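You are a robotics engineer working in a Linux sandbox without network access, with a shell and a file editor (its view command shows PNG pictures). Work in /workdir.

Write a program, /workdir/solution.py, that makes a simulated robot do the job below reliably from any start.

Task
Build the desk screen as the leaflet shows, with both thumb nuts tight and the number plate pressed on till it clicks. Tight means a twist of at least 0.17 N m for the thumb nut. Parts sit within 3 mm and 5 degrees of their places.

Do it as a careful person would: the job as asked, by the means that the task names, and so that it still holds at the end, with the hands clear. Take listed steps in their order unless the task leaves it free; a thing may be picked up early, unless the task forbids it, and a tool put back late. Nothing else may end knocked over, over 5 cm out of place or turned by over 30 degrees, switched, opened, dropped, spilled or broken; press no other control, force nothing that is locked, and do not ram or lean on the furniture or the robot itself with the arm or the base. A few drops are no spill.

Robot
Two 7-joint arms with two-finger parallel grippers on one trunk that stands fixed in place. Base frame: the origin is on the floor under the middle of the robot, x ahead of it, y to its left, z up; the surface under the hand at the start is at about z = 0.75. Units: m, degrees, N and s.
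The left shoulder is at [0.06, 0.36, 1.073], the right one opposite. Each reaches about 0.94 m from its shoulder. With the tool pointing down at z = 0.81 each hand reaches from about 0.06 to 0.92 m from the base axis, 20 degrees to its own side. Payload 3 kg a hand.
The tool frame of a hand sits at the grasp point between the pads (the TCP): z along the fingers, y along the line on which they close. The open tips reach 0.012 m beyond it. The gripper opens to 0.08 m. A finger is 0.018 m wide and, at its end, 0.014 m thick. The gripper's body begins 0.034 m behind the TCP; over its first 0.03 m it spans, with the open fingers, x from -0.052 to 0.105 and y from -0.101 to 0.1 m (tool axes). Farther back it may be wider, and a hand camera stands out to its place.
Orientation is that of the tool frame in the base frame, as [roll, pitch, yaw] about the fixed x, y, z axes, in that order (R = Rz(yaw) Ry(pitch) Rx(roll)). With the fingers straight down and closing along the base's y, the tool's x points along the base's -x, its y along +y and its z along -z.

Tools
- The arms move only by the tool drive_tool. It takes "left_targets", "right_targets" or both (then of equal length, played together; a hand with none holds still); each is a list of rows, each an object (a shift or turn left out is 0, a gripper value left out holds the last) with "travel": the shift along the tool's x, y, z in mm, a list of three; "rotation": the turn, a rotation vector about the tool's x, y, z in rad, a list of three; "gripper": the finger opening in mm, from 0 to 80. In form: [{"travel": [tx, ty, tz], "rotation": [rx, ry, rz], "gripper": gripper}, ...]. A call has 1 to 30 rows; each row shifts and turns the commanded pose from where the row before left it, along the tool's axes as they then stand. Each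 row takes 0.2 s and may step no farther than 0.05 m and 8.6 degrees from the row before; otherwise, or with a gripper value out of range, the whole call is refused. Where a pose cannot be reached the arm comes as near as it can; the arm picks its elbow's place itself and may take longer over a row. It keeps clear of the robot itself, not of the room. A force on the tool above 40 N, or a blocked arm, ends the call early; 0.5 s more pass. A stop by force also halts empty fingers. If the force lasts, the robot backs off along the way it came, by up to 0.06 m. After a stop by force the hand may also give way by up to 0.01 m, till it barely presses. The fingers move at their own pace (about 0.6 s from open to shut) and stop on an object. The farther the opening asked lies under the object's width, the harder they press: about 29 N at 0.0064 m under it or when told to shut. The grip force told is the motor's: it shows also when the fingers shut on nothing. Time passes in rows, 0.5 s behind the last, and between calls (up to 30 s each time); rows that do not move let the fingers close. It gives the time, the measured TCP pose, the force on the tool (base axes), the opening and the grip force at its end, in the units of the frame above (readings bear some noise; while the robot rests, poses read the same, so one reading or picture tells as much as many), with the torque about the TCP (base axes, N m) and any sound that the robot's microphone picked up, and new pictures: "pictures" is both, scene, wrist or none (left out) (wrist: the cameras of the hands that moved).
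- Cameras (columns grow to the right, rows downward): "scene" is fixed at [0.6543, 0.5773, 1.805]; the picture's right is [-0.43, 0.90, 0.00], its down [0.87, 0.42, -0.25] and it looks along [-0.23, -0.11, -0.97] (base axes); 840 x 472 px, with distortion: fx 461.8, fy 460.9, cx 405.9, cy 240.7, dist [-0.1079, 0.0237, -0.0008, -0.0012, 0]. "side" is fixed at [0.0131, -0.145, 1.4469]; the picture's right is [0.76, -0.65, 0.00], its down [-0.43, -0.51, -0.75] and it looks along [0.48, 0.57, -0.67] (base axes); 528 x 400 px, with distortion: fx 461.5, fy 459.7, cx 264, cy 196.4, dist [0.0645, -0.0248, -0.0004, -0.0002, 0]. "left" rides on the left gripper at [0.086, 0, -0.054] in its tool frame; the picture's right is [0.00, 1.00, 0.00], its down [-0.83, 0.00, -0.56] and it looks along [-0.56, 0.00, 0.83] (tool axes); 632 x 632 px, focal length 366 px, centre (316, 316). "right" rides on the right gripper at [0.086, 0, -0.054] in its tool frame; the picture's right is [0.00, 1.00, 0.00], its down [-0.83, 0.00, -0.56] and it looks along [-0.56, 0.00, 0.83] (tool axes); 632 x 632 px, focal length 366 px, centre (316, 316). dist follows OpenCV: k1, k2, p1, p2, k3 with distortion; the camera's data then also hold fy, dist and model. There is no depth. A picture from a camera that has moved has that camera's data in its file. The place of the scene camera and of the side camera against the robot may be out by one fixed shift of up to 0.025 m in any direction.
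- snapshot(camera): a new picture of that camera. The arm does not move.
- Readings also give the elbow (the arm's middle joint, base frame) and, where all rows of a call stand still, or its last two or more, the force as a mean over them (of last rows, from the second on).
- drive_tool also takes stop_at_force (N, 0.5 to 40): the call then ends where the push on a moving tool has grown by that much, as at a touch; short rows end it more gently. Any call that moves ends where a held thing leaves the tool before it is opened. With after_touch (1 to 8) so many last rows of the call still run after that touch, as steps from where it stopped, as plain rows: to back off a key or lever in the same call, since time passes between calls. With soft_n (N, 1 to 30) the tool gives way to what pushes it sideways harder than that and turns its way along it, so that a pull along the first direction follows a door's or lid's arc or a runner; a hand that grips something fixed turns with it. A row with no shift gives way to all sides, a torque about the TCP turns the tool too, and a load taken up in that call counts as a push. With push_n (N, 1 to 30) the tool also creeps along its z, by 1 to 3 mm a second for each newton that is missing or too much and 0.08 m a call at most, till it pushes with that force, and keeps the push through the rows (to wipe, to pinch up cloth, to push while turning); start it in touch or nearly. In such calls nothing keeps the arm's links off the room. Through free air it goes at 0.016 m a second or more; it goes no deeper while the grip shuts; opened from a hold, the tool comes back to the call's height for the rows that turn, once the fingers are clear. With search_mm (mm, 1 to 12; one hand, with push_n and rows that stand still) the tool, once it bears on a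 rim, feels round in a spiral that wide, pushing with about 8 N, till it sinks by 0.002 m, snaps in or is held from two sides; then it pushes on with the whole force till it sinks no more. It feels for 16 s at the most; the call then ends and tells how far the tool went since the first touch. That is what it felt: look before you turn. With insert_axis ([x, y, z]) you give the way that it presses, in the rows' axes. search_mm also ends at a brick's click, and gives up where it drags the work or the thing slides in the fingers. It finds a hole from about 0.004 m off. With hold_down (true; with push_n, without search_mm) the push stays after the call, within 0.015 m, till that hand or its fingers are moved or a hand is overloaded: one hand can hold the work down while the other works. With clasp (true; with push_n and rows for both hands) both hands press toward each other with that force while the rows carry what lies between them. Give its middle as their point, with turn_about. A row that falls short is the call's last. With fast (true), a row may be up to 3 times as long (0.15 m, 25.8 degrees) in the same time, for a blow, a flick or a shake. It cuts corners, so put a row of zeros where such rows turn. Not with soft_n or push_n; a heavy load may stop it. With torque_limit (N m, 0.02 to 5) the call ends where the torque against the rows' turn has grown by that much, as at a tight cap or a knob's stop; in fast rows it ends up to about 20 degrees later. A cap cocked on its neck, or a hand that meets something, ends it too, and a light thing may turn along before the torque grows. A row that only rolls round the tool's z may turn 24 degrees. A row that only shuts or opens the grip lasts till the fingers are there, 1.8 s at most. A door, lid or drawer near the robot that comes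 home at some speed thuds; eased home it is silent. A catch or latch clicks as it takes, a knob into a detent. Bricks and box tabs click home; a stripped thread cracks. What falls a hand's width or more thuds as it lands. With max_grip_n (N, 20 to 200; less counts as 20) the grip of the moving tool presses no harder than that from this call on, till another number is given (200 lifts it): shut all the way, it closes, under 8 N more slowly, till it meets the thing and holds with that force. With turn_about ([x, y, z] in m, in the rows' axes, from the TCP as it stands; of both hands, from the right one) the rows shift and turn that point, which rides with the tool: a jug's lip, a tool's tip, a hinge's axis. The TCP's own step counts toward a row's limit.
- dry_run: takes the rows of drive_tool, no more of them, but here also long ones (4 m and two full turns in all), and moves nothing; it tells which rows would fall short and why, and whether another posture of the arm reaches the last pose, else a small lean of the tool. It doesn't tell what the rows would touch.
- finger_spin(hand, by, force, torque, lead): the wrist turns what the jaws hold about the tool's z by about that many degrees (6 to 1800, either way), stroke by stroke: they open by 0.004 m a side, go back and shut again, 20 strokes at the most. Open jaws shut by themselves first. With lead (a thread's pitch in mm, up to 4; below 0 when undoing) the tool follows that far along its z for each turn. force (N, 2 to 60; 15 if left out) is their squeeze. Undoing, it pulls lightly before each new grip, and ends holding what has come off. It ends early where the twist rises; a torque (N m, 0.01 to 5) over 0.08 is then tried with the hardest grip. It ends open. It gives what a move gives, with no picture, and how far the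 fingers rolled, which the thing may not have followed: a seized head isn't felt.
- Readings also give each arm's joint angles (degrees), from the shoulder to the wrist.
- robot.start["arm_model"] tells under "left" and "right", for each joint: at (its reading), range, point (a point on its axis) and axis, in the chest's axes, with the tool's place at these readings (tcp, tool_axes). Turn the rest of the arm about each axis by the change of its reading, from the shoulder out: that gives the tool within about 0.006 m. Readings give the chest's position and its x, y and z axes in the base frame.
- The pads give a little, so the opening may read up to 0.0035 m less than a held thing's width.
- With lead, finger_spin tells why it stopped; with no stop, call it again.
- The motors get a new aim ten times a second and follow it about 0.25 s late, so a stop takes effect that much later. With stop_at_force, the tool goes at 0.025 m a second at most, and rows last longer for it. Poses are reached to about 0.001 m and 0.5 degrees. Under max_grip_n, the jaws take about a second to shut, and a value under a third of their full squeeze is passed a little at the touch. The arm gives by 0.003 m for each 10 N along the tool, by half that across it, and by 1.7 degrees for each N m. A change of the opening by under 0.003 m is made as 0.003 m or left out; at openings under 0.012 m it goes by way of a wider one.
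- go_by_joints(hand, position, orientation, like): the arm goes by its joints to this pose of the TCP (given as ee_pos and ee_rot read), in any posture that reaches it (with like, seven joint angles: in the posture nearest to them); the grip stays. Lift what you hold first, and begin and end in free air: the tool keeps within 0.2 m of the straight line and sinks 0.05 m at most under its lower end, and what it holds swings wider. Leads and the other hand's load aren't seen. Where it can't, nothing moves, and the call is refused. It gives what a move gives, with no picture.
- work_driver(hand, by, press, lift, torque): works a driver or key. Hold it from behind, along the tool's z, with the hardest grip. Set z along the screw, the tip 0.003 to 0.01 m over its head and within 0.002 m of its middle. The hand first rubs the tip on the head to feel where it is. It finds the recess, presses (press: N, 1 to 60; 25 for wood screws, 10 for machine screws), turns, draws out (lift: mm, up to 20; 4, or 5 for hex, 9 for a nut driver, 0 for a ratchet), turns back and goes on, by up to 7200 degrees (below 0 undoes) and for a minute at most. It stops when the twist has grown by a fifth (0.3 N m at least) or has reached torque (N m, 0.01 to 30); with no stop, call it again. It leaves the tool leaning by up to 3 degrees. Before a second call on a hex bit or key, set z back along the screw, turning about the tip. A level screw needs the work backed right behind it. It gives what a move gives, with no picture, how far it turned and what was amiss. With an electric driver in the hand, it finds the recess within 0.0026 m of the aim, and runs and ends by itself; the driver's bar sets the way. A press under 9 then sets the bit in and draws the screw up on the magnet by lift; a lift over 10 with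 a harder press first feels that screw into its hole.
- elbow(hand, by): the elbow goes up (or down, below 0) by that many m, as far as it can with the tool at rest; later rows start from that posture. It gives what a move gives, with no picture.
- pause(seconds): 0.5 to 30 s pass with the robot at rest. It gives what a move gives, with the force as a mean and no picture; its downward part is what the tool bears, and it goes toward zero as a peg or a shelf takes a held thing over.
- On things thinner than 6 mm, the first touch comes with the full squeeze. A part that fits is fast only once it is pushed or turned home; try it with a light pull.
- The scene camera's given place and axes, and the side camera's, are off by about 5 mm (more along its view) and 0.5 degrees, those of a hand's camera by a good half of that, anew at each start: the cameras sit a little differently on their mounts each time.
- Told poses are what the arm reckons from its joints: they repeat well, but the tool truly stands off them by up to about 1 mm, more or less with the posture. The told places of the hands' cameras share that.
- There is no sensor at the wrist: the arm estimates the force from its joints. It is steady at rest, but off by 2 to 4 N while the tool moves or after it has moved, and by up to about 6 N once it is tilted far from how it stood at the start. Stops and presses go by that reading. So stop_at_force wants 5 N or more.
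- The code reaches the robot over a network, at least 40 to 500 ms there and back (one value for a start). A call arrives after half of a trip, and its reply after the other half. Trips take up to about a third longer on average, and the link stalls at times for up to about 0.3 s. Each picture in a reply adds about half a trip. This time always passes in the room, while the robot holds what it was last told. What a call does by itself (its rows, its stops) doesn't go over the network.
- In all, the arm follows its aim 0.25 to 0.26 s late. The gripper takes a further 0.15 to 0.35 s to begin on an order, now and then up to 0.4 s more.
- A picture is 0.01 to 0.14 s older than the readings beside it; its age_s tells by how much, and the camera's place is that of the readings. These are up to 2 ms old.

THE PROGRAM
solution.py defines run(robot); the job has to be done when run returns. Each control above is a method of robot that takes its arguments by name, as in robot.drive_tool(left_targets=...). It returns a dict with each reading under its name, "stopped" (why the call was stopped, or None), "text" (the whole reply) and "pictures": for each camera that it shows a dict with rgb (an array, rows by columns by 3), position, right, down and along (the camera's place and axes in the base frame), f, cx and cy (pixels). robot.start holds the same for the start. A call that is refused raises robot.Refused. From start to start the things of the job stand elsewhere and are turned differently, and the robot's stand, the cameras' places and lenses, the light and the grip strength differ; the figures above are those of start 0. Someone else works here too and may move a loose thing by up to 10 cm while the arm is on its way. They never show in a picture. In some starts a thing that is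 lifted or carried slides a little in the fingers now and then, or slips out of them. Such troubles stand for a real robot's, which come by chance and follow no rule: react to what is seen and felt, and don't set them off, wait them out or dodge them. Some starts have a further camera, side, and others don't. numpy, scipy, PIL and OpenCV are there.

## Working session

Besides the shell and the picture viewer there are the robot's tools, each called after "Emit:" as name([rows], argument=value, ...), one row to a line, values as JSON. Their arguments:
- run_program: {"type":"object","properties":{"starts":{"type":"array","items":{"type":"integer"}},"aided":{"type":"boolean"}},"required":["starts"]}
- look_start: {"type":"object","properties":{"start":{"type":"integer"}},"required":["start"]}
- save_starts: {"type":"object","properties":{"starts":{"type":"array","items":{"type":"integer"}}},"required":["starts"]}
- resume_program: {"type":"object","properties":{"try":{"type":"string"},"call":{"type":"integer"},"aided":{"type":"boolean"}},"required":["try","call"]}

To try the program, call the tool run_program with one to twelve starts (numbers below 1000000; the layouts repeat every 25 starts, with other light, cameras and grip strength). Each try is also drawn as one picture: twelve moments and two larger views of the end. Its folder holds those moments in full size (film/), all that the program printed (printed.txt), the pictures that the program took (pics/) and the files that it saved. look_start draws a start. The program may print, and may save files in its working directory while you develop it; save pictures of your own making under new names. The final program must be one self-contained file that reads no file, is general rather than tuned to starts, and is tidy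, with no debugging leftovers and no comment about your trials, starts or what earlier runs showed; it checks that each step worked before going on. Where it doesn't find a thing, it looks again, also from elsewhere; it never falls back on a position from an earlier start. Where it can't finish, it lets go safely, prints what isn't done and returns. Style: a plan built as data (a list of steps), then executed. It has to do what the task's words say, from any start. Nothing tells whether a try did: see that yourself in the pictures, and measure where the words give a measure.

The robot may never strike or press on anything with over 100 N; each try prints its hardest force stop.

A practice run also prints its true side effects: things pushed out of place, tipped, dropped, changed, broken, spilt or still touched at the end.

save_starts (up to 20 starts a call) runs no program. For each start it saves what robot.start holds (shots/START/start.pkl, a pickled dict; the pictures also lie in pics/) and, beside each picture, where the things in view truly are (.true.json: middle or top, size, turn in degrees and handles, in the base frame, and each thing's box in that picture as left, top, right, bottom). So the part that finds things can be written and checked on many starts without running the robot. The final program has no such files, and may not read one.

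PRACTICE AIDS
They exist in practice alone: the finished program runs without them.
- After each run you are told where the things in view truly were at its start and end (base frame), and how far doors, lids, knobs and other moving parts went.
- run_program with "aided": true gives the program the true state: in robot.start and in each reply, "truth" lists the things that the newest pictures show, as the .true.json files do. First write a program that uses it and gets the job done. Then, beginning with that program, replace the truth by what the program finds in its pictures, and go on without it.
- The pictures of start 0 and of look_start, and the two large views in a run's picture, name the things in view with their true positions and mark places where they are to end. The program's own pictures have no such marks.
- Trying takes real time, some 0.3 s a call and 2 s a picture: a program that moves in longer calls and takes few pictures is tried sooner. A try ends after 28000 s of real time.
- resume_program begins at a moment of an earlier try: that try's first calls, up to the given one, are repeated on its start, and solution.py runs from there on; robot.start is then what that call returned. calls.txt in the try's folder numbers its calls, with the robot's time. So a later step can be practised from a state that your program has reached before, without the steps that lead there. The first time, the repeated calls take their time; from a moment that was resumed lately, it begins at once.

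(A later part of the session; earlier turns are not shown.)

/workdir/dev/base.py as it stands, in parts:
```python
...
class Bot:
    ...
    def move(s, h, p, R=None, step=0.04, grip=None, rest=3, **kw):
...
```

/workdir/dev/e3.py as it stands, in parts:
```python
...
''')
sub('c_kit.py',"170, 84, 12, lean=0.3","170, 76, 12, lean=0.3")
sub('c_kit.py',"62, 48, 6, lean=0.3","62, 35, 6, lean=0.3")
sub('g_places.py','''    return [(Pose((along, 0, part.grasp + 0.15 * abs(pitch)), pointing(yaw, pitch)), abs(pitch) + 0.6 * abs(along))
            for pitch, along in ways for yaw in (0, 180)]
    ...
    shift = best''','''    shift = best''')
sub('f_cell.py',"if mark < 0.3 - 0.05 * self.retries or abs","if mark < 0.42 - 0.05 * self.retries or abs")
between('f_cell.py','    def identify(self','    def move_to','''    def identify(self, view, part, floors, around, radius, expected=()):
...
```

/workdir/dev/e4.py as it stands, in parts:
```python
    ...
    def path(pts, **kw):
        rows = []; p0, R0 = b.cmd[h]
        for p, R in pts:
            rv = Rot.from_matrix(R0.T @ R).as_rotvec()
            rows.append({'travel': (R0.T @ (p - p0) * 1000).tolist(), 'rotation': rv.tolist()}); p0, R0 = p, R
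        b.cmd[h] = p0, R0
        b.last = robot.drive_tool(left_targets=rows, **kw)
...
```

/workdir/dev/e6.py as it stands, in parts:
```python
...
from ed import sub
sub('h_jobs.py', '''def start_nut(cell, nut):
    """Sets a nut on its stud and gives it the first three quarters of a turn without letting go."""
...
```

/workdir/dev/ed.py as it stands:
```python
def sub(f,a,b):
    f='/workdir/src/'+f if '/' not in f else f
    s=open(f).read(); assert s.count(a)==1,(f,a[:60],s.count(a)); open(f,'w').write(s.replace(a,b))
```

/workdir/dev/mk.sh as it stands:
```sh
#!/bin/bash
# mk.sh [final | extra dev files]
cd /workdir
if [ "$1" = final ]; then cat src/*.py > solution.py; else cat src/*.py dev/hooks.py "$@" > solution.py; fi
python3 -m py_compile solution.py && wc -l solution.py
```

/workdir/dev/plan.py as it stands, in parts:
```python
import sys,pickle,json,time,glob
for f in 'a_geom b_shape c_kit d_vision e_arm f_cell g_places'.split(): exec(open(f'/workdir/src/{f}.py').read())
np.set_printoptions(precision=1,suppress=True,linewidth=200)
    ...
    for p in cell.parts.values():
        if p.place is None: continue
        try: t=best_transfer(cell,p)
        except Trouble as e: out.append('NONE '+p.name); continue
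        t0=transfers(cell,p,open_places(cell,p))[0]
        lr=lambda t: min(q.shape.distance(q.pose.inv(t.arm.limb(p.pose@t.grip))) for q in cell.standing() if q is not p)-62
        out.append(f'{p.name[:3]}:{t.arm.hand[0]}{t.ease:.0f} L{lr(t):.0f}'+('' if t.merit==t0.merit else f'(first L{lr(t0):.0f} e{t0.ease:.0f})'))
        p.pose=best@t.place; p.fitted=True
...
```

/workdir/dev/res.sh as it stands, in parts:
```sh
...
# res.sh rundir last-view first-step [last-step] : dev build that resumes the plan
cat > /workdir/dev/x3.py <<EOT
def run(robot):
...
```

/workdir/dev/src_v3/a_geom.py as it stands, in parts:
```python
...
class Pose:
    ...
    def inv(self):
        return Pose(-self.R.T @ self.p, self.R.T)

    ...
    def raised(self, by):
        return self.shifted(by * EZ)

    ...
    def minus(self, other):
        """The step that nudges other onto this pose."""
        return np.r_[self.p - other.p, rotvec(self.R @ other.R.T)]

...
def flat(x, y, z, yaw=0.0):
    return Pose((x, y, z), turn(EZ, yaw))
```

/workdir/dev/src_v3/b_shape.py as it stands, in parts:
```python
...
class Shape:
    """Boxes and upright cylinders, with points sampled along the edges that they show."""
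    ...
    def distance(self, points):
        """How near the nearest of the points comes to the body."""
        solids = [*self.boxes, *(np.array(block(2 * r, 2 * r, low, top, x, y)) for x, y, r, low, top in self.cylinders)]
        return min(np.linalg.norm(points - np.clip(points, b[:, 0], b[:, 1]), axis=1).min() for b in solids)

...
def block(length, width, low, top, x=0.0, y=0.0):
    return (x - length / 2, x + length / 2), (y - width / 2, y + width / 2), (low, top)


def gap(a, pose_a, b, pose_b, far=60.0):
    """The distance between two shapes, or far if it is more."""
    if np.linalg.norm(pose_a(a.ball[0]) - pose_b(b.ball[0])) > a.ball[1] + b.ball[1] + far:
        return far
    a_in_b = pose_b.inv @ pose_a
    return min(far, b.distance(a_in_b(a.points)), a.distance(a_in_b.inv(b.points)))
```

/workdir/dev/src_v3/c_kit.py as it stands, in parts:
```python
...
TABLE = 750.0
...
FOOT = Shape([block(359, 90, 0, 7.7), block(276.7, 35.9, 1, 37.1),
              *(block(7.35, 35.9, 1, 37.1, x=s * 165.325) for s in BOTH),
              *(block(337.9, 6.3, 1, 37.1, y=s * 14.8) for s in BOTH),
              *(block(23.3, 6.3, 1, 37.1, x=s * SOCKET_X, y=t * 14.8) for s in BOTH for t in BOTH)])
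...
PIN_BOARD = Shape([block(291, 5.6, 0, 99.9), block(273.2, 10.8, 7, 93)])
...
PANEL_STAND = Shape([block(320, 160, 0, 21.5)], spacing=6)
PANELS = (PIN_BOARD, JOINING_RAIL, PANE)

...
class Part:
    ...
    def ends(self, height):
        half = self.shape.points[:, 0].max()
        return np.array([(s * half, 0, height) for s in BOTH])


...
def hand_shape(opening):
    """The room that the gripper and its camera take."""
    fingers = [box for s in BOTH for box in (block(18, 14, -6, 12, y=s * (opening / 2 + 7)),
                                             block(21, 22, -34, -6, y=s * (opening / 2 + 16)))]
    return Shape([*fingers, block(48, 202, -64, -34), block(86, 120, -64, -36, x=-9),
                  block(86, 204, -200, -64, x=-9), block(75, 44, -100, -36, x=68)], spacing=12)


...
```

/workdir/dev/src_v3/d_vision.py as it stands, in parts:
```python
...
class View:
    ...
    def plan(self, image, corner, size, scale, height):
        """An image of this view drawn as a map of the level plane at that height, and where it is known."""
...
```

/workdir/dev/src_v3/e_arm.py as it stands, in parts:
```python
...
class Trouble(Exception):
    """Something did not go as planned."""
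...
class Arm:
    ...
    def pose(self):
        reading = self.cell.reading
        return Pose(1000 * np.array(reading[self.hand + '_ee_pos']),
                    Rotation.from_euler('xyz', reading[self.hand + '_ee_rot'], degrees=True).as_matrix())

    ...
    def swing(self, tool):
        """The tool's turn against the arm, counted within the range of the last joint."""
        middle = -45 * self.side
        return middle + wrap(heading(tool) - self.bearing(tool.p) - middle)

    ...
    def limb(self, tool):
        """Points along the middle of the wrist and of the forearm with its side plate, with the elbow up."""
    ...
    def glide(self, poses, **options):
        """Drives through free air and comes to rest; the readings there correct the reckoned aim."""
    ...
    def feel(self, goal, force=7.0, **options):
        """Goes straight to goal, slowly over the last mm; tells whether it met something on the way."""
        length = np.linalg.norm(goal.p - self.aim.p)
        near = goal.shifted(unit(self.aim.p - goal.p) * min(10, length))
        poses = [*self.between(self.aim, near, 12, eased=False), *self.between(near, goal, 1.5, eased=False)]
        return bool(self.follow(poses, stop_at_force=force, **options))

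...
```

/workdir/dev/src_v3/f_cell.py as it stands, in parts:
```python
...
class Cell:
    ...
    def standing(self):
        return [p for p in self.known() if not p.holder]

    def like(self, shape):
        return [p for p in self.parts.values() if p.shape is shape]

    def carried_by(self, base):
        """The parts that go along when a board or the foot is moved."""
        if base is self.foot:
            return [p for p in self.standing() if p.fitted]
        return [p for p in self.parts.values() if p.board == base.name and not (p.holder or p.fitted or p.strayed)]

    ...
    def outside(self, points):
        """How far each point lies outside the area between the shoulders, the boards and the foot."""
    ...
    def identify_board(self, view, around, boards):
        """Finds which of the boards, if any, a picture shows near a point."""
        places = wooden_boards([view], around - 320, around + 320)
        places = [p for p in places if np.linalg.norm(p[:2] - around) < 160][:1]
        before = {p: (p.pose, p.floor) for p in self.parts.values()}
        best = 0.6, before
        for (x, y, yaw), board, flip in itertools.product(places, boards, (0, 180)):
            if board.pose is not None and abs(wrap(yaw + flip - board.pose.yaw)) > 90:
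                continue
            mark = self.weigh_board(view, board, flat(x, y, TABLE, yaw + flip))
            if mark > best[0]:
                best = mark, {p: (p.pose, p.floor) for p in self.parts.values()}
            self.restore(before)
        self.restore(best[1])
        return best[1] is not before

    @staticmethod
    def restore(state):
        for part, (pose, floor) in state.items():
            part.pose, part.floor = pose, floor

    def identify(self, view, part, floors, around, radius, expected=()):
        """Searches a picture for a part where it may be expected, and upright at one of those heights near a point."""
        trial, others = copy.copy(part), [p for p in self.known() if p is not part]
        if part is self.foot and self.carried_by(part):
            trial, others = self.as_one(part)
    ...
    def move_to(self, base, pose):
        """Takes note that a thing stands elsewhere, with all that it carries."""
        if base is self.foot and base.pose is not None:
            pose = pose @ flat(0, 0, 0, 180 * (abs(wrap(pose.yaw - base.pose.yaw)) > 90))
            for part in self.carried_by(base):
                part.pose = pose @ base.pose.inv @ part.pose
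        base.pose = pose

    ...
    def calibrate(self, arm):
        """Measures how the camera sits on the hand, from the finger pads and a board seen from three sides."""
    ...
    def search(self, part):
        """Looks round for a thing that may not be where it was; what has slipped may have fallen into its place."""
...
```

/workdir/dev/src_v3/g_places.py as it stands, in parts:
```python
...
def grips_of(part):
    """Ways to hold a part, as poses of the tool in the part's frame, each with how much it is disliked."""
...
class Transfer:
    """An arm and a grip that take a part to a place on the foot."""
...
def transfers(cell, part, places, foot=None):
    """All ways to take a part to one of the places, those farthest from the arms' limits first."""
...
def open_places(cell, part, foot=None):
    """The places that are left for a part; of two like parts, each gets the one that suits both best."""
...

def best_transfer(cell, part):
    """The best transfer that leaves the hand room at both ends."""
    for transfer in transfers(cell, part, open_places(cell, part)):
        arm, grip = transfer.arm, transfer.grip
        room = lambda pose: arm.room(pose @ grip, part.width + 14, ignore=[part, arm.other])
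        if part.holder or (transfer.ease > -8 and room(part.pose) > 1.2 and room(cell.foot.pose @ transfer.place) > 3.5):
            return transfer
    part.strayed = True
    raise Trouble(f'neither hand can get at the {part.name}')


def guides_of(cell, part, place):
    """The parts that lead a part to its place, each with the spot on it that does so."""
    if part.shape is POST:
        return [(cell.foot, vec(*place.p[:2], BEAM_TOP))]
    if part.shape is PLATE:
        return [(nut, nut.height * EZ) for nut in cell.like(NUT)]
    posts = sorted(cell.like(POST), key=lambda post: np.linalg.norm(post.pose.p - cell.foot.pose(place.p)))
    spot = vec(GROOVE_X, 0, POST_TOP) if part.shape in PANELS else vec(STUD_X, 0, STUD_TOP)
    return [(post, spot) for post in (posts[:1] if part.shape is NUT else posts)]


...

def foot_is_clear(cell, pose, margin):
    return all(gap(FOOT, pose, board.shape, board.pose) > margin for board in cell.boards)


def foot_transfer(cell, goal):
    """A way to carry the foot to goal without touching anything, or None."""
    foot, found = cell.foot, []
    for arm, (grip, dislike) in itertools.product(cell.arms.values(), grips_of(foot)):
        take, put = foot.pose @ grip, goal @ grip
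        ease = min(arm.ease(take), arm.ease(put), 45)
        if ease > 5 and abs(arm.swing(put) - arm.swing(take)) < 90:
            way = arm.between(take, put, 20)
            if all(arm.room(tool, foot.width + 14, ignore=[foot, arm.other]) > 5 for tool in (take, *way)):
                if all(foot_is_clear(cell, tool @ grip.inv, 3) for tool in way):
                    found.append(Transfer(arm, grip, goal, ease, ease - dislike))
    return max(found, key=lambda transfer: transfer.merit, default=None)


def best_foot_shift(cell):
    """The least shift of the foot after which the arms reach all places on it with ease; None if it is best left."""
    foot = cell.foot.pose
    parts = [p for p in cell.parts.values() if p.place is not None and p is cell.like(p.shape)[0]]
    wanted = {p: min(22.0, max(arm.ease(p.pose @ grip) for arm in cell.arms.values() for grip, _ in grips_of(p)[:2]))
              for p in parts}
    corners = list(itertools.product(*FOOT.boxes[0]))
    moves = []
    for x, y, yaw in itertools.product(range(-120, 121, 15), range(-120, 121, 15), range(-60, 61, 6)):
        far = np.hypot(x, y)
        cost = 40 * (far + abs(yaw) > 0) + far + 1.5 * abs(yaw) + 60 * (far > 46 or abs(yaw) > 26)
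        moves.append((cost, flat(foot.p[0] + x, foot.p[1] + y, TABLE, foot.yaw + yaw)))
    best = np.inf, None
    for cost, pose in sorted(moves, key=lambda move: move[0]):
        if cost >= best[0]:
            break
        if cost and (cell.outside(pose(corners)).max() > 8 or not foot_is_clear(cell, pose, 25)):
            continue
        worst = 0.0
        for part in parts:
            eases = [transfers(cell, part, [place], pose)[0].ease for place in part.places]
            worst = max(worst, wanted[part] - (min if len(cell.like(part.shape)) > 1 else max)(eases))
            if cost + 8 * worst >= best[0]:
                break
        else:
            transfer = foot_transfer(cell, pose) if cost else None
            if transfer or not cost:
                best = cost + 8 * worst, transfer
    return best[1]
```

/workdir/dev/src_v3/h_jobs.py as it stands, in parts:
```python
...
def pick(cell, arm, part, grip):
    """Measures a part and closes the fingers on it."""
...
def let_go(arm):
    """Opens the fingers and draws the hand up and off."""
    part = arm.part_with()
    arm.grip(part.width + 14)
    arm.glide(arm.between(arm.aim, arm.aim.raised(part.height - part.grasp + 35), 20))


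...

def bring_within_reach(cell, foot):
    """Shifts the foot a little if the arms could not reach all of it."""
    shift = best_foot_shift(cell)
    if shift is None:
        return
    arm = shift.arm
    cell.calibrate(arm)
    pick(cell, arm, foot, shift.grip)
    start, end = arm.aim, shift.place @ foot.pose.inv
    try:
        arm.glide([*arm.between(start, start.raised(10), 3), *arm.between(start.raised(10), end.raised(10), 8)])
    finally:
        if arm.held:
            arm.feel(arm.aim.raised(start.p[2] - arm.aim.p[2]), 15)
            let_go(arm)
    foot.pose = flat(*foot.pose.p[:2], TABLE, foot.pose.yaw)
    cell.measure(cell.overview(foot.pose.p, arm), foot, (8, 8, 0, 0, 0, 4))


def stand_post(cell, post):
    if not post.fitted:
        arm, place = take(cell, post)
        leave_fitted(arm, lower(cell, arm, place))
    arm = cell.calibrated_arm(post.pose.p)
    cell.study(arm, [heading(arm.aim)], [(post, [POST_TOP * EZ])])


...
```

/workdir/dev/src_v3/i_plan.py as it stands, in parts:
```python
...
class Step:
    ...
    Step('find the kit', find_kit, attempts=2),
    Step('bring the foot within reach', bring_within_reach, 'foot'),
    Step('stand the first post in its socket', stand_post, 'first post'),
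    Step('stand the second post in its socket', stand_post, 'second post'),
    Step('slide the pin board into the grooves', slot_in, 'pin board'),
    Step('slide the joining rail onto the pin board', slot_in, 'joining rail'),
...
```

```bash
cd /workdir && cat > dev/e7.py <<'EOF'
import sys; sys.path.insert(0,'/workdir/dev')
from ed import sub
sub('c_kit.py', '''PANELS = (PIN_BOARD''', '''SCREEN = Shape([block(334, 24, 0, 233)], spacing=12)
PANELS = (PIN_BOARD''')
sub('g_places.py', '''def best_foot_shift(cell):
    """The least shift of the foot after which the arms reach all places on it with ease; None if it is best left."""
''', '''def shortfall(cell, part, place, foot, ease):
    """With the foot at that pose: how many mm an arm lacks of that ease, or its hand of room beside the screen."""
    least = np.inf
    for transfer in transfers(cell, part, [place], foot):
        if least > max(ease - transfer.ease, 0):
            arm, tool = transfer.arm, part.pose @ transfer.grip
            room = min(gap(hand_shape(part.width + 14), tool, SCREEN, foot),
                       SCREEN.distance(foot.inv(arm.limb(tool))) - arm.GIRTH)
            least = min(least, max(ease - transfer.ease, 18 - room, 0))
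    return least


def best_foot_shift(cell):
    """The least shift of the foot that leaves the arms reach and room for all parts; None if it is best left."""
''')
sub('g_places.py', '''            eases = [transfers(cell, part, [place], pose)[0].ease for place in part.places]
            worst = max(worst, wanted[part] - (min if len(cell.like(part.shape)) > 1 else max)(eases))
''', '''            lacks = [shortfall(cell, part, place, pose, wanted[part]) for place in part.places]
            worst = max(worst, max(lacks) if len(cell.like(part.shape)) > 1 else min(lacks))
''')
sub('/workdir/dev/plan.py', '''        out.append(f'{p.name[:3]}:{t.arm.hand[0]}{t.ease:.0f} L{lr(t):.0f}'+('' if t.merit==t0.merit else f'(first L{lr(t0):.0f} e{t0.ease:.0f})'))''',
'''        hr=min([gap(hand_shape(p.width+14),p.pose@t.grip,q.shape,q.pose) for q in cell.standing() if q.fitted]+[60])
        out.append(f'{p.name[:3]}:{t.arm.hand[0]}{t.ease:.0f} L{min(lr(t),60):.0f} H{hr:.0f}'+('' if t.merit==t0.merit else '*'))''')
EOF
python3 dev/e7.py && nproc && seq 0 24 | xargs -P 6 -n 1 sh -c 'OMP_NUM_THREADS=1 python3 dev/plan.py $0 > /tmp/plan_$0.txt 2>&1'; for s in $(seq 0 24); do cat /tmp/plan_$s.txt; done
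```

```text
2
0 [499. 481.] 60 l45/l45 l45 l45 l45 l45 l45/l45 l45 0.5s
       fir:l45 L60 H60 sec:l45 L60 H60 pin:l45 L60 H60 joi:l45 L50 H35 fro:l45 L60 H60 top:l45 L60 H60 fir:l45 L60 H60 sec:l45 L60 H60 num:l45 L60 H23
1 [476. 405.] -12 l9/l24 l45 l45 l45 l45 l22/l45 l45 1.1s
    -> [ 0. 15. -6.] l21/l24 l45 l45 l45 l45 l34/l45 l45 left 45 pitch 0 [14, 14]
       fir:l21 L60 H60 sec:l45 L60 H60 pin:l45 L60 H60 joi:l45 L60 H60 fro:l45 L60 H60 top:l45 L60 H60 fir:l34 L60 H60 sec:l45 L60 H60 num:l45 L60 H56
2 [513. 467.] -19 l45/l17 l45 l45 l45 l45 l45/l45 l45 0.5s
       fir:l45 L60 H60 sec:l45 L60 H60 pin:l45 L60 H60 joi:l45 L60 H60 fro:l45 L60 H60 top:l45 L60 H60 fir:l45 L60 H60 sec:l45 L60 H60 num:l45 L60 H60
3 [452.  82.] 107 r7/r45 l45 l45 l45 r45 r45/r45 r45 1.0s
    -> [ 0.  0. 12.] r32/r45 l45 l45 l45 r45 r45/r45 r45 left 45 pitch 0 [14, 14]
       fir:r45 L60 H60 sec:r45 L60 H60 pin:l45 L60 H60 joi:l45 L47 H60 fro:l45 L60 H60 top:r45 L60 H60 fir:r45 L60 H60 sec:r45 L60 H60 num:l45 L30 H37
4 [528. 347.] 3 l45/l36 l45 l45 l45 l45 l45/l45 l45 0.5s
       fir:l36 L60 H60 sec:l45 L60 H60 pin:l45 L60 H60 joi:l45 L60 H60 fro:l45 L60 H60 top:l45 L60 H60 fir:l45 L60 H60 sec:l45 L60 H60 num:l45 L60 H56
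5 [563. 325.] 174 l39/l45 l45 l45 l45 l45 l45/l45 l45 0.5s
       fir:l45 L60 H60 sec:l45 L60 H60 pin:l45 L60 H60 joi:l45 L45 H60 fro:l45 L60 H60 top:l45 L60 H60 fir:l45 L60 H60 sec:l45 L60 H60 num:l45 L60 H60
6 [554. 376.] -168 l45/l45 l45 l45 l45 l45 l45/l45 l45 0.5s
       fir:l45 L60 H60 sec:l45 L60 H60 pin:l45 L60 H60 joi:l45 L60 H60 fro:l45 L60 H60 top:l45 L60 H60 fir:l45 L60 H60 sec:l45 L60 H60 num:l45 L48 H23
7 [516. 427.] 35 l45/l45 l45 l45 l45 l45 l45/l45 l45 0.5s
       fir:l45 L60 H60 sec:l45 L60 H60 pin:l45 L60 H60 joi:l45 L60 H60 fro:l45 L60 H60 top:l45 L60 H60 fir:l45 L60 H60 sec:l45 L60 H60 num:l45 L60 H60
8 [533.  94.] -143 r-17/r45 l45 l45 l45 r45 r-25/r45 l45 6.3s
    -> [-30. -30. -12.] r30/r45 l45 l45 l45 r45 r22/r45 l45 left 45 pitch 0 [14, 14]
       fir:r30 L60 H60 sec:r45 L60 H60 pin:l45 L60 H60 joi:l45 L60 H60 fro:l45 L60 H60 top:r45 L60 H60 fir:r45 L60 H60 sec:r22 L60 H60 num:l45 L45 H60
9 [747. -42.] -32 l45/r-60 l31 l38 l43 r26 l45/r-66 r24 6.1s
    -> [-45.   0. -18.] r45/r21 l31 l38 l43 r45 l45/r16 r45 left 6 pitch 20 [12, 12]
       fir:r21 L60 H60 sec:r45 L60 H49 pin:l17 L60 H60* joi:l38 L22 H60 fro:l43 L60 H60 top:r45 L60 H60 fir:l45 L60 H60 sec:r16 L60 H55 num:r45 L53 H11
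10 [478.  67.] 24 l33/r45 l45 l45 l45 r45 r45/r39 l45 0.5s
       fir:r45 L60 H60 sec:r45 L60 H60 pin:l45 L60 H60 joi:l45 L60 H60 fro:l45 L60 H60 top:r45 L60 H60 fir:r39 L60 H60 sec:r45 L60 H60 num:l45 L45 H60
11 [557.  86.] 156 r45/r45 l45 l45 l45 r45 r38/r45 l45 0.5s
       fir:r45 L60 H60 sec:r45 L60 H60 pin:l45 L60 H60 joi:l45 L60 H60 fro:l45 L60 H60 top:r45 L60 H60 fir:r38 L60 H60 sec:r45 L60 H60 num:l45 L60 H60
12 [527.  71.] 134 r45/r45 l45 l45 l45 r45 r45/r45 l45 0.5s
       fir:r45 L60 H60 sec:r45 L60 H60 pin:l45 L60 H60 joi:l45 L10 H39 fro:l45 L46 H60 top:r45 L60 H60 fir:r45 L60 H60 sec:r45 L60 H60 num:l45 L60 H60
13 [558. 399.] 4 l45/l41 l45 l45 l45 l45 l45/l45 l45 0.5s
       fir:l45 L60 H60 sec:l45 L60 H60 pin:l45 L60 H60 joi:l45 L60 H60 fro:l45 L60 H60 top:l45 L60 H60 fir:l45 L60 H60 sec:l45 L60 H60 num:l45 L60 H60
14 [461.  28.] 173 r45/l45 l45 l45 l45 r45 r45/r45 l45 0.5s
       fir:r45 L60 H60 sec:r45 L60 H60 pin:l45 L60 H60 joi:l45 L60 H60 fro:l45 L60 H60 top:r45 L60 H60 fir:r45 L60 H60 sec:l45 L60 H60 num:l45 L24 H33
15 [610.  66.] 122 r45/r45 l45 l45 l45 r45 r45/r45 r45 0.5s
       fir:r45 L60 H60 sec:r45 L60 H60 pin:l45 L60 H60 joi:l45 L1 H29* fro:l45 L37 H60 top:r45 L60 H60 fir:r45 L60 H60 sec:r45 L60 H60 num:r45 L60 H41
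16 [555.  62.] 86 r-9/r24 l45 l45 l45 r45 r45/r17 r45 6.3s
    -> [ 15. -30.  18.] r21/r45 l45 l45 l45 r45 r45/r45 r45 left 45 pitch 0 [14, 14]
       fir:r45 L60 H60 sec:r45 L60 H60 pin:l45 L60 H60 joi:l45 L60 H26 fro:l45 L60 H60 top:r45 L60 H60 fir:r45 L60 H51 sec:r45 L60 H60 num:l45 L60 H47
17 [445. 424.] -74 l45/l-9 l45 l45 l45 l45 l45/l45 l45 7.3s
    -> [-45.   0. -24.] l45/l28 l45 l45 l45 l45 l45/l45 l45 left 45 pitch 0 [14, 14]
       fir:l45 L60 H60 sec:l45 L60 H60 pin:l45 L60 H60 joi:l45 L10 H60* fro:l45 L23 H60 top:l45 L60 H60 fir:l45 L60 H60 sec:l45 L60 H60 num:l45 L30 H49
18 [528. -60.] -3 l45/r45 l45 l45 l45 r45 r45/r45 l45 5.2s
       fir:r45 L60 H60 sec:r45 L60 H29 pin:l45 L60 H60 joi:l45 L60 H60 fro:l45 L60 H60 top:r45 L60 H60 fir:r45 L46 H38 sec:r45 L54 H55 NONE number plate
19 [467. 441.] 178 l23/l1 l45 l45 l45 l45 l45/l15 l45 1.5s
    -> [30.  0.  0.] l23/l27 l45 l45 l45 l45 l45/l39 l45 left 45 pitch 0 [14, 14]
       fir:l27 L60 H60 sec:l45 L60 H60 pin:l45 L60 H60 joi:l45 L60 H60 fro:l45 L60 H60 top:l45 L60 H60 fir:l45 L60 H60 sec:l39 L60 H60 num:l45 L60 H60
20 [601. 411.] -106 l45/l45 l45 l45 l45 l45 l45/l45 l45 0.8s
    -> [0. 0. 6.] l45/l41 l45 l45 l45 l45 l45/l45 l45 left 45 pitch 0 [14, 14]
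       fir:l45 L60 H60 sec:l41 L60 H60 pin:l45 L60 H60 joi:l45 L60 H60 fro:l45 L60 H60 top:l45 L60 H60 fir:l45 L60 H60 sec:l45 L60 H60 num:l45 L60 H7
21 [526. 354.] 173 l42/l44 l45 l45 l45 l45 l45/l45 l45 0.5s
       fir:l42 L60 H60 sec:l44 L60 H60 pin:l45 L60 H60 joi:l45 L60 H60 fro:l45 L60 H60 top:l45 L60 H60 fir:l45 L60 H60 sec:l45 L60 H60 num:l45 L60 H52
22 [464. 438.] -27 l34/l-14 l45 l45 l45 l45 l45/l45 l45 3.1s
    -> [30.  0. 24.] l24/l22 l45 l45 l45 l45 l37/l45 l45 left 45 pitch 0 [14, 14]
       fir:l24 L60 H60 sec:l45 L60 H60 pin:l45 L60 H60 joi:l45 L60 H60 fro:l45 L60 H60 top:l45 L60 H60 fir:l37 L60 H60 sec:l45 L60 H60 num:l45 L60 H60
23 [507.  -9.] 6 r45/r45 l45 l45 l45 r45 r45/r45 l45 0.5s
       fir:r45 L60 H60 sec:r45 L60 H60 pin:l45 L60 H60 joi:l45 L60 H60 fro:l45 L60 H60 top:r45 L60 H60 fir:r45 L60 H60 sec:r45 L60 H60 num:l45 L40 H60
24 [721.  33.] 160 r-83/r45 l45 l45 l44 r15 r-89/r45 l43 7.5s
    -> [-105.   45.  -18.] r29/r45 l45 l45 l45 r45 r23/r45 l45 left 45 pitch 0 [14, 14]
       fir:r29 L60 H60 sec:r45 L60 H10 pin:l45 L60 H60 joi:l45 L37 H60 fro:l45 L60 H60 top:r45 L60 H60 fir:r23 L60 H60 sec:r45 L60 H60 num:l45 L60 H60
```

```bash
cd /workdir && cat > dev/e8.py <<'EOF'
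import sys; sys.path.insert(0,'/workdir/dev')
from ed import sub
def between(f,a,b,new):
    f='/workdir/src/'+f; s=open(f).read(); i=s.index(a); j=s.index(b,i) if b else len(s); open(f,'w').write(s[:i]+new+s[j:])
between('g_places.py','def best_transfer','def guides_of','''def cramp(part, transfer, foot):
    """How many mm of room the hand or the arm lacks at the pick, beside a screen built on a foot at that pose."""
    arm, tool = transfer.arm, part.pose @ transfer.grip
    room = min(gap(hand_shape(part.width + 14), tool, SCREEN, foot), SCREEN.distance(foot.inv(arm.limb(tool))) - arm.GIRTH)
    return max(0.0, 18 - room)


def best_transfer(cell, part):
    """The best transfer that leaves the hand room at both ends."""
    ways = transfers(cell, part, open_places(cell, part))
    if part.holder:
        return ways[0]
    ways = [way for way in ways if way.ease > -8]
    for way in sorted(ways, key=lambda way: 3 * cramp(part, way, cell.foot.pose) - way.merit):
        room = lambda pose: way.arm.room(pose @ way.grip, part.width + 14, ignore=[part, way.arm.other])
        if room(part.pose) > 1.2 and room(cell.foot.pose @ way.place) > 3.5:
            return way
    part.strayed = True
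    raise Trouble(f'neither hand can get at the {part.name}')


''')
between('g_places.py','def foot_is_clear',None,'''def foot_is_clear(cell, pose, margin):
    return all(gap(FOOT, pose, board.shape, board.pose) > margin for board in cell.boards)


def foot_can_go(cell, arm, grip, goal):
    """Whether an arm can carry the foot, with what stands on it, to goal without touching anything."""
    foot, before = cell.foot, cell.state()
    take = foot.pose @ grip
    for tool in (take, *arm.between(take, goal @ grip, 20)):
        cell.move_to(foot, tool @ grip.inv)
        clear = foot_is_clear(cell, foot.pose, 3) and arm.room(tool, foot.width + 14, ignore=[foot, arm.other]) > 5
        if not clear:
            break
    cell.restore(before)
    return clear


def foot_transfer(cell, goal):
    """The best way to carry the foot to goal, or None."""
    ways = []
    for arm, (grip, dislike) in itertools.product(cell.arms.values(), grips_of(cell.foot)):
        take, put = cell.foot.pose @ grip, goal @ grip
        ease = min(arm.ease(take), arm.ease(put), 45)
        if ease > 5 and abs(arm.swing(put) - arm.swing(take)) < 90:
            ways.append(Transfer(arm, grip, goal, ease, ease - dislike))
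    ways.sort(key=lambda way: -way.merit)
    return next((way for way in ways if foot_can_go(cell, way.arm, way.grip, goal)), None)


def shortfall(cell, part, place, foot, ease):
    """With the foot at that pose: how many mm of that ease, or of room, the best transfer of a part lacks."""
    least = np.inf
    for way in transfers(cell, part, [place], foot):
        if least > max(ease - way.ease, 0):
            least = min(least, max(ease - way.ease, cramp(part, way, foot)))
    return least


def best_foot_shift(cell):
    """The least shift of the foot that leaves the arms reach and room for all parts; None if it is best left."""
    foot, reluctance = cell.foot.pose, 40 + 25 * len(cell.carried_by(cell.foot))
    parts = [p for p in cell.parts.values() if p.place is not None and not p.fitted and p is cell.like(p.shape)[0]]
    wanted = {p: min(22.0, max(arm.ease(p.pose @ grip) for arm in cell.arms.values() for grip, _ in grips_of(p)[:2]))
              for p in parts}
    corners = list(itertools.product(*FOOT.boxes[0]))
    moves = []
    for x, y, yaw in itertools.product(range(-120, 121, 15), range(-120, 121, 15), range(-60, 61, 6)):
        far = np.hypot(x, y)
        cost = reluctance * (far + abs(yaw) > 0) + far + 1.5 * abs(yaw) + 60 * (far > 46 or abs(yaw) > 26)
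        moves.append((cost, flat(foot.p[0] + x, foot.p[1] + y, TABLE, foot.yaw + yaw)))
    best = np.inf, None
    for cost, pose in sorted(moves, key=lambda move: move[0]):
        if cost >= best[0]:
            break
        if cost and (cell.outside(pose(corners)).max() > 8 or not foot_is_clear(cell, pose, 25)):
            continue
        worst = 0.0
        for part in parts:
            lacks = [shortfall(cell, part, place, pose, wanted[part]) for place in part.places]
            worst = max(worst, max(lacks) if len(cell.like(part.shape)) > 1 else min(lacks))
            if cost + 8 * worst >= best[0]:
                break
        else:
            transfer = foot_transfer(cell, pose) if cost else None
            if transfer or not cost:
                best = cost + 8 * worst, transfer
    return best[1]
''')
sub('f_cell.py','''        before = {p: (p.pose, p.floor) for p in self.parts.values()}
''','''        before = self.state()
''')
sub('f_cell.py','''best = mark, {p: (p.pose, p.floor) for p in self.parts.values()}''','''best = mark, self.state()''')
sub('f_cell.py','''    @staticmethod
    def restore(state):''','''    def state(self):
        return {part: (part.pose, part.floor) for part in self.parts.values()}

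    @staticmethod
    def restore(state):''')
between('h_jobs.py','def bring_within_reach','def stand_post','''def shift_foot(cell, foot):
    """Shifts the foot a little if the arms would lack reach or room."""
    shift = best_foot_shift(cell)
    if shift is None:
        return
    arm = shift.arm
    cell.calibrate(arm)
    pick(cell, arm, foot, shift.grip)
    start, end = arm.aim, shift.place @ foot.pose.inv
    try:
        arm.glide([*arm.between(start, start.raised(10), 3), *arm.between(start.raised(10), end.raised(10), 8)])
    finally:
        if arm.held:
            arm.feel(arm.aim.raised(start.p[2] - arm.aim.p[2]), 15)
            let_go(arm)
        left_at, foot.pose = foot.pose, foot.origin
        cell.move_to(foot, flat(*left_at.p[:2], TABLE, left_at.yaw))
    cell.search(foot)


''')
sub('i_plan.py',"""    Step('bring the foot within reach', bring_within_reach, 'foot'),""","""    Step('bring the foot within reach', shift_foot, 'foot'),""")
sub('i_plan.py',"""    Step('slide the pin board""","""    Step('leave the hands room beside the screen', shift_foot, 'foot'),
    Step('slide the pin board""")
sub('/workdir/dev/plan.py','''        if p.place is None: continue
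        try:''','''        if p.place is None: continue
        if p.name=='pin board':
            t0=time.time(); tr=best_foot_shift(cell)
            if tr: out.append(f'SHIFT2 {tr.place.minus(best)[[0,1,5]]} {tr.arm.hand} {tr.grip.p} {time.time()-t0:.0f}s'); cell.move_to(cell.foot,tr.place); best=tr.place
        try:''')
EOF
python3 dev/e8.py && seq 0 24 | xargs -P 2 -n 1 sh -c 'OMP_NUM_THREADS=1 python3 dev/plan.py $0 > /tmp/plan_$0.txt 2>&1'; for s in $(seq 0 24); do cat /tmp/plan_$s.txt | sed -E 's/ L60 H60//g; s/ [lr][-0-9]+\/[lr].* [lr][-0-9]+ / /'; done
```

```text
0 [499. 481.] 60 0.2s
       fir:l45 sec:l45 pin:l45 joi:l45 L50 H35 fro:l45 top:l45 fir:l45 sec:l45 num:l45 L60 H23
1 [476. 405.] -12 0.3s
    -> [ 0. 15. -6.] left 45 pitch 0 [14, 14]
       fir:l21 sec:l45 pin:l45 joi:l45 fro:l45 top:l45 fir:l34 sec:l45 num:l45 L60 H56
2 [513. 467.] -19 0.2s
       fir:l45 sec:l45 pin:l45 joi:l45 fro:l45 top:l45 fir:l45 sec:l45 num:l45
3 [452.  82.] 107 0.3s
    -> [ 0.  0. 12.] left 45 pitch 0 [14, 14]
       fir:r45 sec:r45 pin:l45 joi:l45 L47 H60 fro:l45 top:r45 fir:r45 sec:r45 num:l45 L30 H37
4 [528. 347.] 3 0.2s
       fir:l36 sec:l45 pin:l45 joi:l45 fro:l45 top:l45 fir:l45 sec:l45 num:l45 L60 H56
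5 [563. 325.] 174 0.2s
       fir:l45 sec:l45 pin:l45 joi:l45 L45 H60 fro:l45 top:l45 fir:l45 sec:l45 num:l45
6 [554. 376.] -168 0.2s
       fir:l45 sec:l45 pin:l45 joi:l45 fro:l45 top:l45 fir:l45 sec:l45 num:l45 L48 H23
7 [516. 427.] 35 0.2s
       fir:l45 sec:l45 pin:l45 joi:l45 fro:l45 top:l45 fir:l45 sec:l45 num:l45
8 [533.  94.] -143 1.4s
    -> [-30. -30. -12.] left 45 pitch 0 [14, 14]
       fir:r30 sec:r45 pin:l45 joi:l45 fro:l45 top:r45 fir:r45 sec:r22 num:l45 L45 H60
9 [747. -42.] -32 1.9s
    -> [-45.   0. -18.] left 6 pitch 20 [12, 12]
       fir:r21 sec:r45 L60 H49 pin:l17* joi:l27 L30 H60* fro:l43 top:r45 fir:l45 sec:r16 L60 H55 num:r45 L53 H11
10 [478.  67.] 24 0.2s
       fir:r45 sec:r45 pin:l45 joi:l45 fro:l45 top:r45 fir:r39 sec:r45 num:l45 L45 H60
11 [557.  86.] 156 0.2s
       fir:r45 sec:r45 pin:l45 joi:l45 fro:l45 top:r45 fir:r38 sec:r45 num:l45
12 [527.  71.] 134 0.2s
       fir:r45 sec:r45 pin:l45 joi:l45 L29 H38* fro:l45 L46 H60 top:r45 fir:r45 sec:r45 num:l45
13 [558. 399.] 4 0.2s
       fir:l45 sec:l45 pin:l45 joi:l45 fro:l45 top:l45 fir:l45 sec:l45 num:l45
14 [461.  28.] 173 0.2s
       fir:r45 sec:r45 pin:l45 joi:l45 fro:l45 top:r45 fir:r45 sec:l45 num:r45 L60 H33
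15 [610.  66.] 122 0.2s
       fir:r45 sec:r45 pin:l45 joi:l45 L22 H60* fro:l45 L37 H60 top:r45 fir:r45 sec:r45 num:r45 L60 H41
16 [555.  62.] 86 1.5s
    -> [ 15. -30.  18.] left 45 pitch 0 [14, 14]
       fir:r45 sec:r45 pin:l45 joi:l45 L60 H26 fro:l45 top:r45 fir:r45 L60 H51 sec:r45 num:l45 L60 H47
17 [445. 424.] -74 2.1s
    -> [-45.   0. -24.] left 45 pitch 0 [14, 14]
       fir:l45 sec:l45 pin:l45 joi:l45 L16 H60* fro:l45 L47 H60* top:l45 fir:l45 sec:l45 num:l45 L30 H49
18 [528. -60.] -3 1.7s
       fir:r45 sec:r45 L60 H29 SHIFT2 [ 0. 30. -0.] left [ 0.   0.  27.5] 0s pin:l45 joi:l45 fro:l45 top:r45 fir:r45 sec:l44 L36 H60 num:r45 L60 H26
19 [467. 441.] 178 0.4s
    -> [30.  0.  0.] left 45 pitch 0 [14, 14]
       fir:l27 sec:l45 pin:l45 joi:l45 fro:l45 top:l45 fir:l45 sec:l39 num:l45
20 [601. 411.] -106 0.2s
    -> [0. 0. 6.] left 45 pitch 0 [14, 14]
       fir:l45 sec:l41 pin:l45 joi:l45 fro:l45 top:l45 fir:l45 sec:l45 num:l45 L60 H18*
21 [526. 354.] 173 0.2s
       fir:l42 sec:l44 pin:l45 joi:l45 fro:l45 top:l45 fir:l45 sec:l45 num:l45 L60 H52
22 [464. 438.] -27 0.9s
    -> [30.  0. 24.] left 45 pitch 0 [14, 14]
       fir:l24 sec:l45 pin:l45 joi:l45 fro:l45 top:l45 fir:l37 sec:l45 num:l45
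23 [507.  -9.] 6 0.2s
       fir:r45 sec:r45 pin:l45 joi:l45 fro:l45 top:r45 fir:r45 sec:r45 num:l45 L40 H60
24 [721.  33.] 160 4.7s
    -> [-105.   45.  -18.] left 45 pitch 0 [14, 14]
       fir:r29 sec:r45 L60 H10 pin:l45 joi:l45 L37 H60 fro:l45 top:r45 fir:r23 sec:r45 num:l45
```

```bash
cd /workdir && dev/mk.sh
```

```text
1849 solution.py
```

Emit:
run_program(starts=[17,18,16,20,15,12], aided=true)

```text
start 17: the program ran to its end; ended at 1144 s after 262 calls; force stops 0; side effects: none; picture: runs/025_start17/film.png
truly, at the start (base frame, m): screen foot middle [0.445, 0.424, 0.769], turned -74.0 degrees; grooved post middle [0.575, 0.124, 0.862], turned -89.0 degrees; grooved post middle [0.655, 0.125, 0.862], turned 1.0 degrees; pin board middle [0.51, 0.798, 0.804], turned 1.0 degrees; joining rail middle [0.512, 0.693, 0.782], turned 1.0 degrees; frosted pane middle [0.511, 0.743, 0.787], turned 1.0 degrees; top rail middle [0.546, 0.024, 0.777], turned 1.0 degrees; thumb nut middle [0.525, 0.07, 0.779], turned -89.0 degrees; thumb nut middle [0.615, 0.071, 0.78], turned -89.0 degrees; number plate middle [0.46, 0.122, 0.792], turned 1.0 degrees; fittings board middle [0.545, 0.079, 0.761], turned -89.0 degrees
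truly, at the end (base frame, m): screen foot middle [0.415, 0.411, 0.769], turned -98.0 degrees; grooved post middle [0.436, 0.559, 0.87], turned -99.0 degrees; grooved post middle [0.395, 0.262, 0.87], turned 81.0 degrees; pin board middle [0.416, 0.411, 0.838], turned 82.0 degrees; joining rail middle [0.416, 0.411, 0.893], turned 82.0 degrees; frosted pane middle [0.416, 0.411, 0.927], turned 82.0 degrees; top rail middle [0.416, 0.411, 0.963], turned 83.0 degrees; thumb nut middle [0.395, 0.258, 0.975], turned 55.0 degrees; thumb nut middle [0.436, 0.563, 0.975], turned -39.0 degrees; number plate middle [0.416, 0.411, 0.988], turned 82.0 degrees
While trying to screw the second thumb nut tight: the second thumb nut has to be taken anew
The desk screen is built.

start 18: the program ran to its end; ended at 1087 s after 251 calls; force stops 0; side effects: none; picture: runs/025_start18/film.png
truly, at the start (base frame, m): screen foot middle [0.528, -0.06, 0.769], turned -3.0 degrees; grooved post middle [0.54, -0.166, 0.862], turned -89.0 degrees; grooved post middle [0.62, -0.165, 0.862], turned 1.0 degrees; pin board middle [0.516, 0.437, 0.804], turned 17.0 degrees; joining rail middle [0.547, 0.337, 0.782], turned 17.0 degrees; frosted pane middle [0.532, 0.385, 0.787], turned 17.0 degrees; top rail middle [0.511, -0.266, 0.777], turned 1.0 degrees; thumb nut middle [0.491, -0.22, 0.779], turned -89.0 degrees; thumb nut middle [0.581, -0.218, 0.78], turned -89.0 degrees; number plate middle [0.425, -0.168, 0.792], turned 1.0 degrees; fittings board middle [0.511, -0.211, 0.761], turned -89.0 degrees; screen leaflet middle [0.825, 0.33, 0.883], turned -90.0 degrees; panel stand middle [0.531, 0.389, 0.761], turned -73.0 degrees; light switch rocker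 middle [0.935, -0.25, 1.193], turned to 7.0 degrees (shut -7.0, open 7.0)
truly, at the end (base frame, m): screen foot middle [0.527, -0.03, 0.769], turned -3.0 degrees; grooved post middle [0.676, -0.037, 0.87], turned 177.0 degrees; grooved post middle [0.377, -0.023, 0.87], turned -4.0 degrees; pin board middle [0.527, -0.03, 0.838], turned -2.0 degrees; joining rail middle [0.527, -0.03, 0.893], turned -3.0 degrees; frosted pane middle [0.527, -0.03, 0.927], turned -3.0 degrees; top rail middle [0.527, -0.03, 0.963], turned -2.0 degrees; thumb nut middle [0.68, -0.037, 0.976], turned 89.0 degrees; thumb nut middle [0.373, -0.023, 0.975], turned 123.0 degrees; number plate middle [0.527, -0.03, 0.988], turned -3.0 degrees; panel stand middle [0.531, 0.389, 0.761], turned -73.0 degrees
truly, parts that move: light switch rocker turns from -7 (shut) to 7 (open) degrees: 7 at the start, 7 to 7 on the way, 7 at the end
The desk screen is built.

start 16: the program ran to its end; ended at 1098 s after 255 calls; force stops 0; side effects: none; picture: runs/025_start16/film.png
truly, at the start (base frame, m): screen foot middle [0.555, 0.062, 0.769], turned 86.0 degrees; grooved post middle [0.588, -0.224, 0.862], turned -101.0 degrees; grooved post middle [0.667, -0.239, 0.862], turned -11.0 degrees; pin board middle [0.49, 0.418, 0.804], turned 10.0 degrees; joining rail middle [0.509, 0.315, 0.782], turned 10.0 degrees; frosted pane middle [0.5, 0.364, 0.787], turned 10.0 degrees; top rail middle [0.54, -0.317, 0.777], turned -11.0 degrees; thumb nut middle [0.529, -0.267, 0.779], turned -101.0 degrees; thumb nut middle [0.618, -0.284, 0.78], turned -101.0 degrees; number plate middle [0.476, -0.202, 0.792], turned -11.0 degrees; fittings board middle [0.55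, -0.263, 0.761], turned -101.0 degrees; panel stand middle [0.499, 0.369, 0.761], turned -80.0 degrees; screen leaflet middle [0.804, 0.225, 0.883], turned -88.0 degrees; light switch rocker middle [0.935, -0.25, 1.193], turned to 7.0 degrees (shut -7.0, open 7.0)
truly, at the end (base frame, m): screen foot middle [0.571, 0.031, 0.769], turned 105.0 degrees; grooved post middle [0.533, 0.176, 0.87], turned -77.0 degrees; grooved post middle [0.61, -0.114, 0.87], turned 104.0 degrees; pin board middle [0.571, 0.031, 0.838], turned -75.0 degrees; joining rail middle [0.571, 0.031, 0.893], turned -75.0 degrees; frosted pane middle [0.571, 0.031, 0.927], turned -75.0 degrees; top rail middle [0.571, 0.031, 0.963], turned 105.0 degrees; thumb nut middle [0.533, 0.18, 0.975], turned 84.0 degrees; thumb nut middle [0.61, -0.118, 0.975], turned 163.0 degrees; number plate middle [0.571, 0.031, 0.988], turned -75.0 degrees; panel stand middle [0.499, 0.369, 0.761], turned -80.0 degrees
truly, parts that move: light switch rocker turns from -7 (shut) to 7 (open) degrees: 7 at the start, 7 to 7 on the way, 7 at the end
The desk screen is built.

start 20: the program ran to its end; ended at 1117 s after 247 calls; force stops 0; side effects: none; picture: runs/025_start20/film.png
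truly, at the start (base frame, m): screen foot middle [0.601, 0.411, 0.769], turned -106.0 degrees; grooved post middle [0.617, 0.135, 0.862], turned -94.0 degrees; grooved post middle [0.697, 0.129, 0.862], turned -4.0 degrees; pin board middle [0.486, 0.768, 0.804], turned 0.0 degrees; joining rail middle [0.486, 0.663, 0.782], turned 0.0 degrees; frosted pane middle [0.486, 0.713, 0.787], turned 0.0 degrees; top rail middle [0.58, 0.037, 0.777], turned -4.0 degrees; thumb nut middle [0.563, 0.086, 0.779], turned -94.0 degrees; thumb nut middle [0.653, 0.079, 0.78], turned -94.0 degrees; number plate middle [0.502, 0.143, 0.792], turned -4.0 degrees; fittings board middle [0.584, 0.092, 0.761], turned -94.0 degrees; panel stand middle [0.486, 0.718, 0.761], turned -90.0 degrees; light switch rocker middle [0.934, 0.1, 1.193], turned to 7.0 degrees (shut -7.0, open 7.0)
truly, at the end (base frame, m): screen foot middle [0.601, 0.412, 0.769], turned -100.0 degrees; grooved post middle [0.575, 0.265, 0.869], turned 79.0 degrees; grooved post middle [0.627, 0.56, 0.869], turned -101.0 degrees; pin board middle [0.601, 0.412, 0.838], turned 80.0 degrees; joining rail middle [0.601, 0.412, 0.893], turned 80.0 degrees; frosted pane middle [0.601, 0.412, 0.927], turned 80.0 degrees; top rail middle [0.6, 0.412, 0.963], turned 80.0 degrees; thumb nut middle [0.628, 0.564, 0.975], turned -46.0 degrees; thumb nut middle [0.574, 0.261, 0.975], turned 65.0 degrees; number plate middle [0.6, 0.412, 0.988], turned -100.0 degrees
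truly, parts that move: light switch rocker turns from -7 (shut) to 7 (open) degrees: 7 at the start, 7 to 7 on the way, 7 at the end
The desk screen is built.

start 15: the program ran to its end; ended at 1208 s after 260 calls; force stops 0; side effects: none; picture: runs/025_start15/film.png
truly, at the start (base frame, m): screen foot middle [0.61, 0.066, 0.769], turned 122.0 degrees; grooved post middle [0.69, -0.215, 0.862], turned -103.0 degrees; grooved post middle [0.769, -0.232, 0.862], turned -13.0 degrees; pin board middle [0.619, 0.423, 0.804], turned 6.0 degrees; joining rail middle [0.63, 0.318, 0.782], turned 6.0 degrees; frosted pane middle [0.624, 0.368, 0.787], turned 6.0 degrees; top rail middle [0.639, -0.306, 0.777], turned -13.0 degrees; thumb nut middle [0.63, -0.255, 0.779], turned -103.0 degrees; thumb nut middle [0.718, -0.275, 0.78], turned -103.0 degrees; number plate middle [0.578, -0.19, 0.792], turned -13.0 degrees; fittings board middle [0.651, -0.252, 0.761], turned -103.0 degrees; panel stand middle [0.624, 0.373, 0.761], turned -84.0 degrees
truly, at the end (base frame, m): screen foot middle [0.61, 0.065, 0.769], turned 122.0 degrees; grooved post middle [0.53, 0.193, 0.869], turned -58.0 degrees; grooved post middle [0.69, -0.062, 0.869], turned 121.0 degrees; pin board middle [0.61, 0.065, 0.838], turned -58.0 degrees; joining rail middle [0.61, 0.065, 0.893], turned 122.0 degrees; frosted pane middle [0.61, 0.065, 0.927], turned -58.0 degrees; top rail middle [0.61, 0.066, 0.963], turned 123.0 degrees; thumb nut middle [0.692, -0.065, 0.975], turned 149.0 degrees; thumb nut middle [0.528, 0.196, 0.975], turned 84.0 degrees; number plate middle [0.61, 0.066, 0.988], turned 122.0 degrees
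truly, parts that move: light switch rocker turns from -7 (shut) to 7 (open) degrees: 7 at the start, 7 to 7 on the way, 7 at the end
While trying to screw the first thumb nut tight: the first thumb nut is not where it was
The desk screen is built.

start 12: the program ran to its end; ended at 1045 s after 240 calls; force stops 0; side effects: none; picture: runs/025_start12/film.png
truly, at the start (base frame, m): screen foot middle [0.527, 0.071, 0.769], turned 134.0 degrees; grooved post middle [0.588, -0.196, 0.862], turned -80.0 degrees; grooved post middle [0.667, -0.182, 0.862], turned 10.0 degrees; pin board middle [0.534, 0.417, 0.804], turned -16.0 degrees; joining rail middle [0.504, 0.317, 0.782], turned -16.0 degrees; frosted pane middle [0.518, 0.365, 0.787], turned -16.0 degrees; top rail middle [0.576, -0.299, 0.777], turned 10.0 degrees; thumb nut middle [0.548, -0.256, 0.779], turned -80.0 degrees; thumb nut middle [0.637, -0.241, 0.78], turned -80.0 degrees; number plate middle [0.475, -0.215, 0.792], turned 10.0 degrees; fittings board middle [0.566, -0.245, 0.761], turned -80.0 degrees; screen leaflet middle [0.825, 0.33, 0.883], turned -90.0 degrees; panel stand middle [0.52, 0.369, 0.761], turned -106.0 degrees
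truly, at the end (base frame, m): screen foot middle [0.527, 0.071, 0.769], turned 134.0 degrees; grooved post middle [0.422, 0.178, 0.869], turned -46.0 degrees; grooved post middle [0.632, -0.037, 0.869], turned 133.0 degrees; pin board middle [0.527, 0.071, 0.838], turned -46.0 degrees; joining rail middle [0.527, 0.071, 0.893], turned -46.0 degrees; frosted pane middle [0.527, 0.071, 0.927], turned -46.0 degrees; top rail middle [0.528, 0.07, 0.963], turned -45.0 degrees; thumb nut middle [0.635, -0.039, 0.975], turned 178.0 degrees; thumb nut middle [0.419, 0.181, 0.975], turned 100.0 degrees; number plate middle [0.528, 0.07, 0.988], turned -46.0 degrees; panel stand middle [0.52, 0.37, 0.761], turned -106.0 degrees
truly, parts that move: light switch rocker turns from -7 (shut) to 7 (open) degrees: 7 at the start, 7 to 7 on the way, 7 at the end
The desk screen is built.
```

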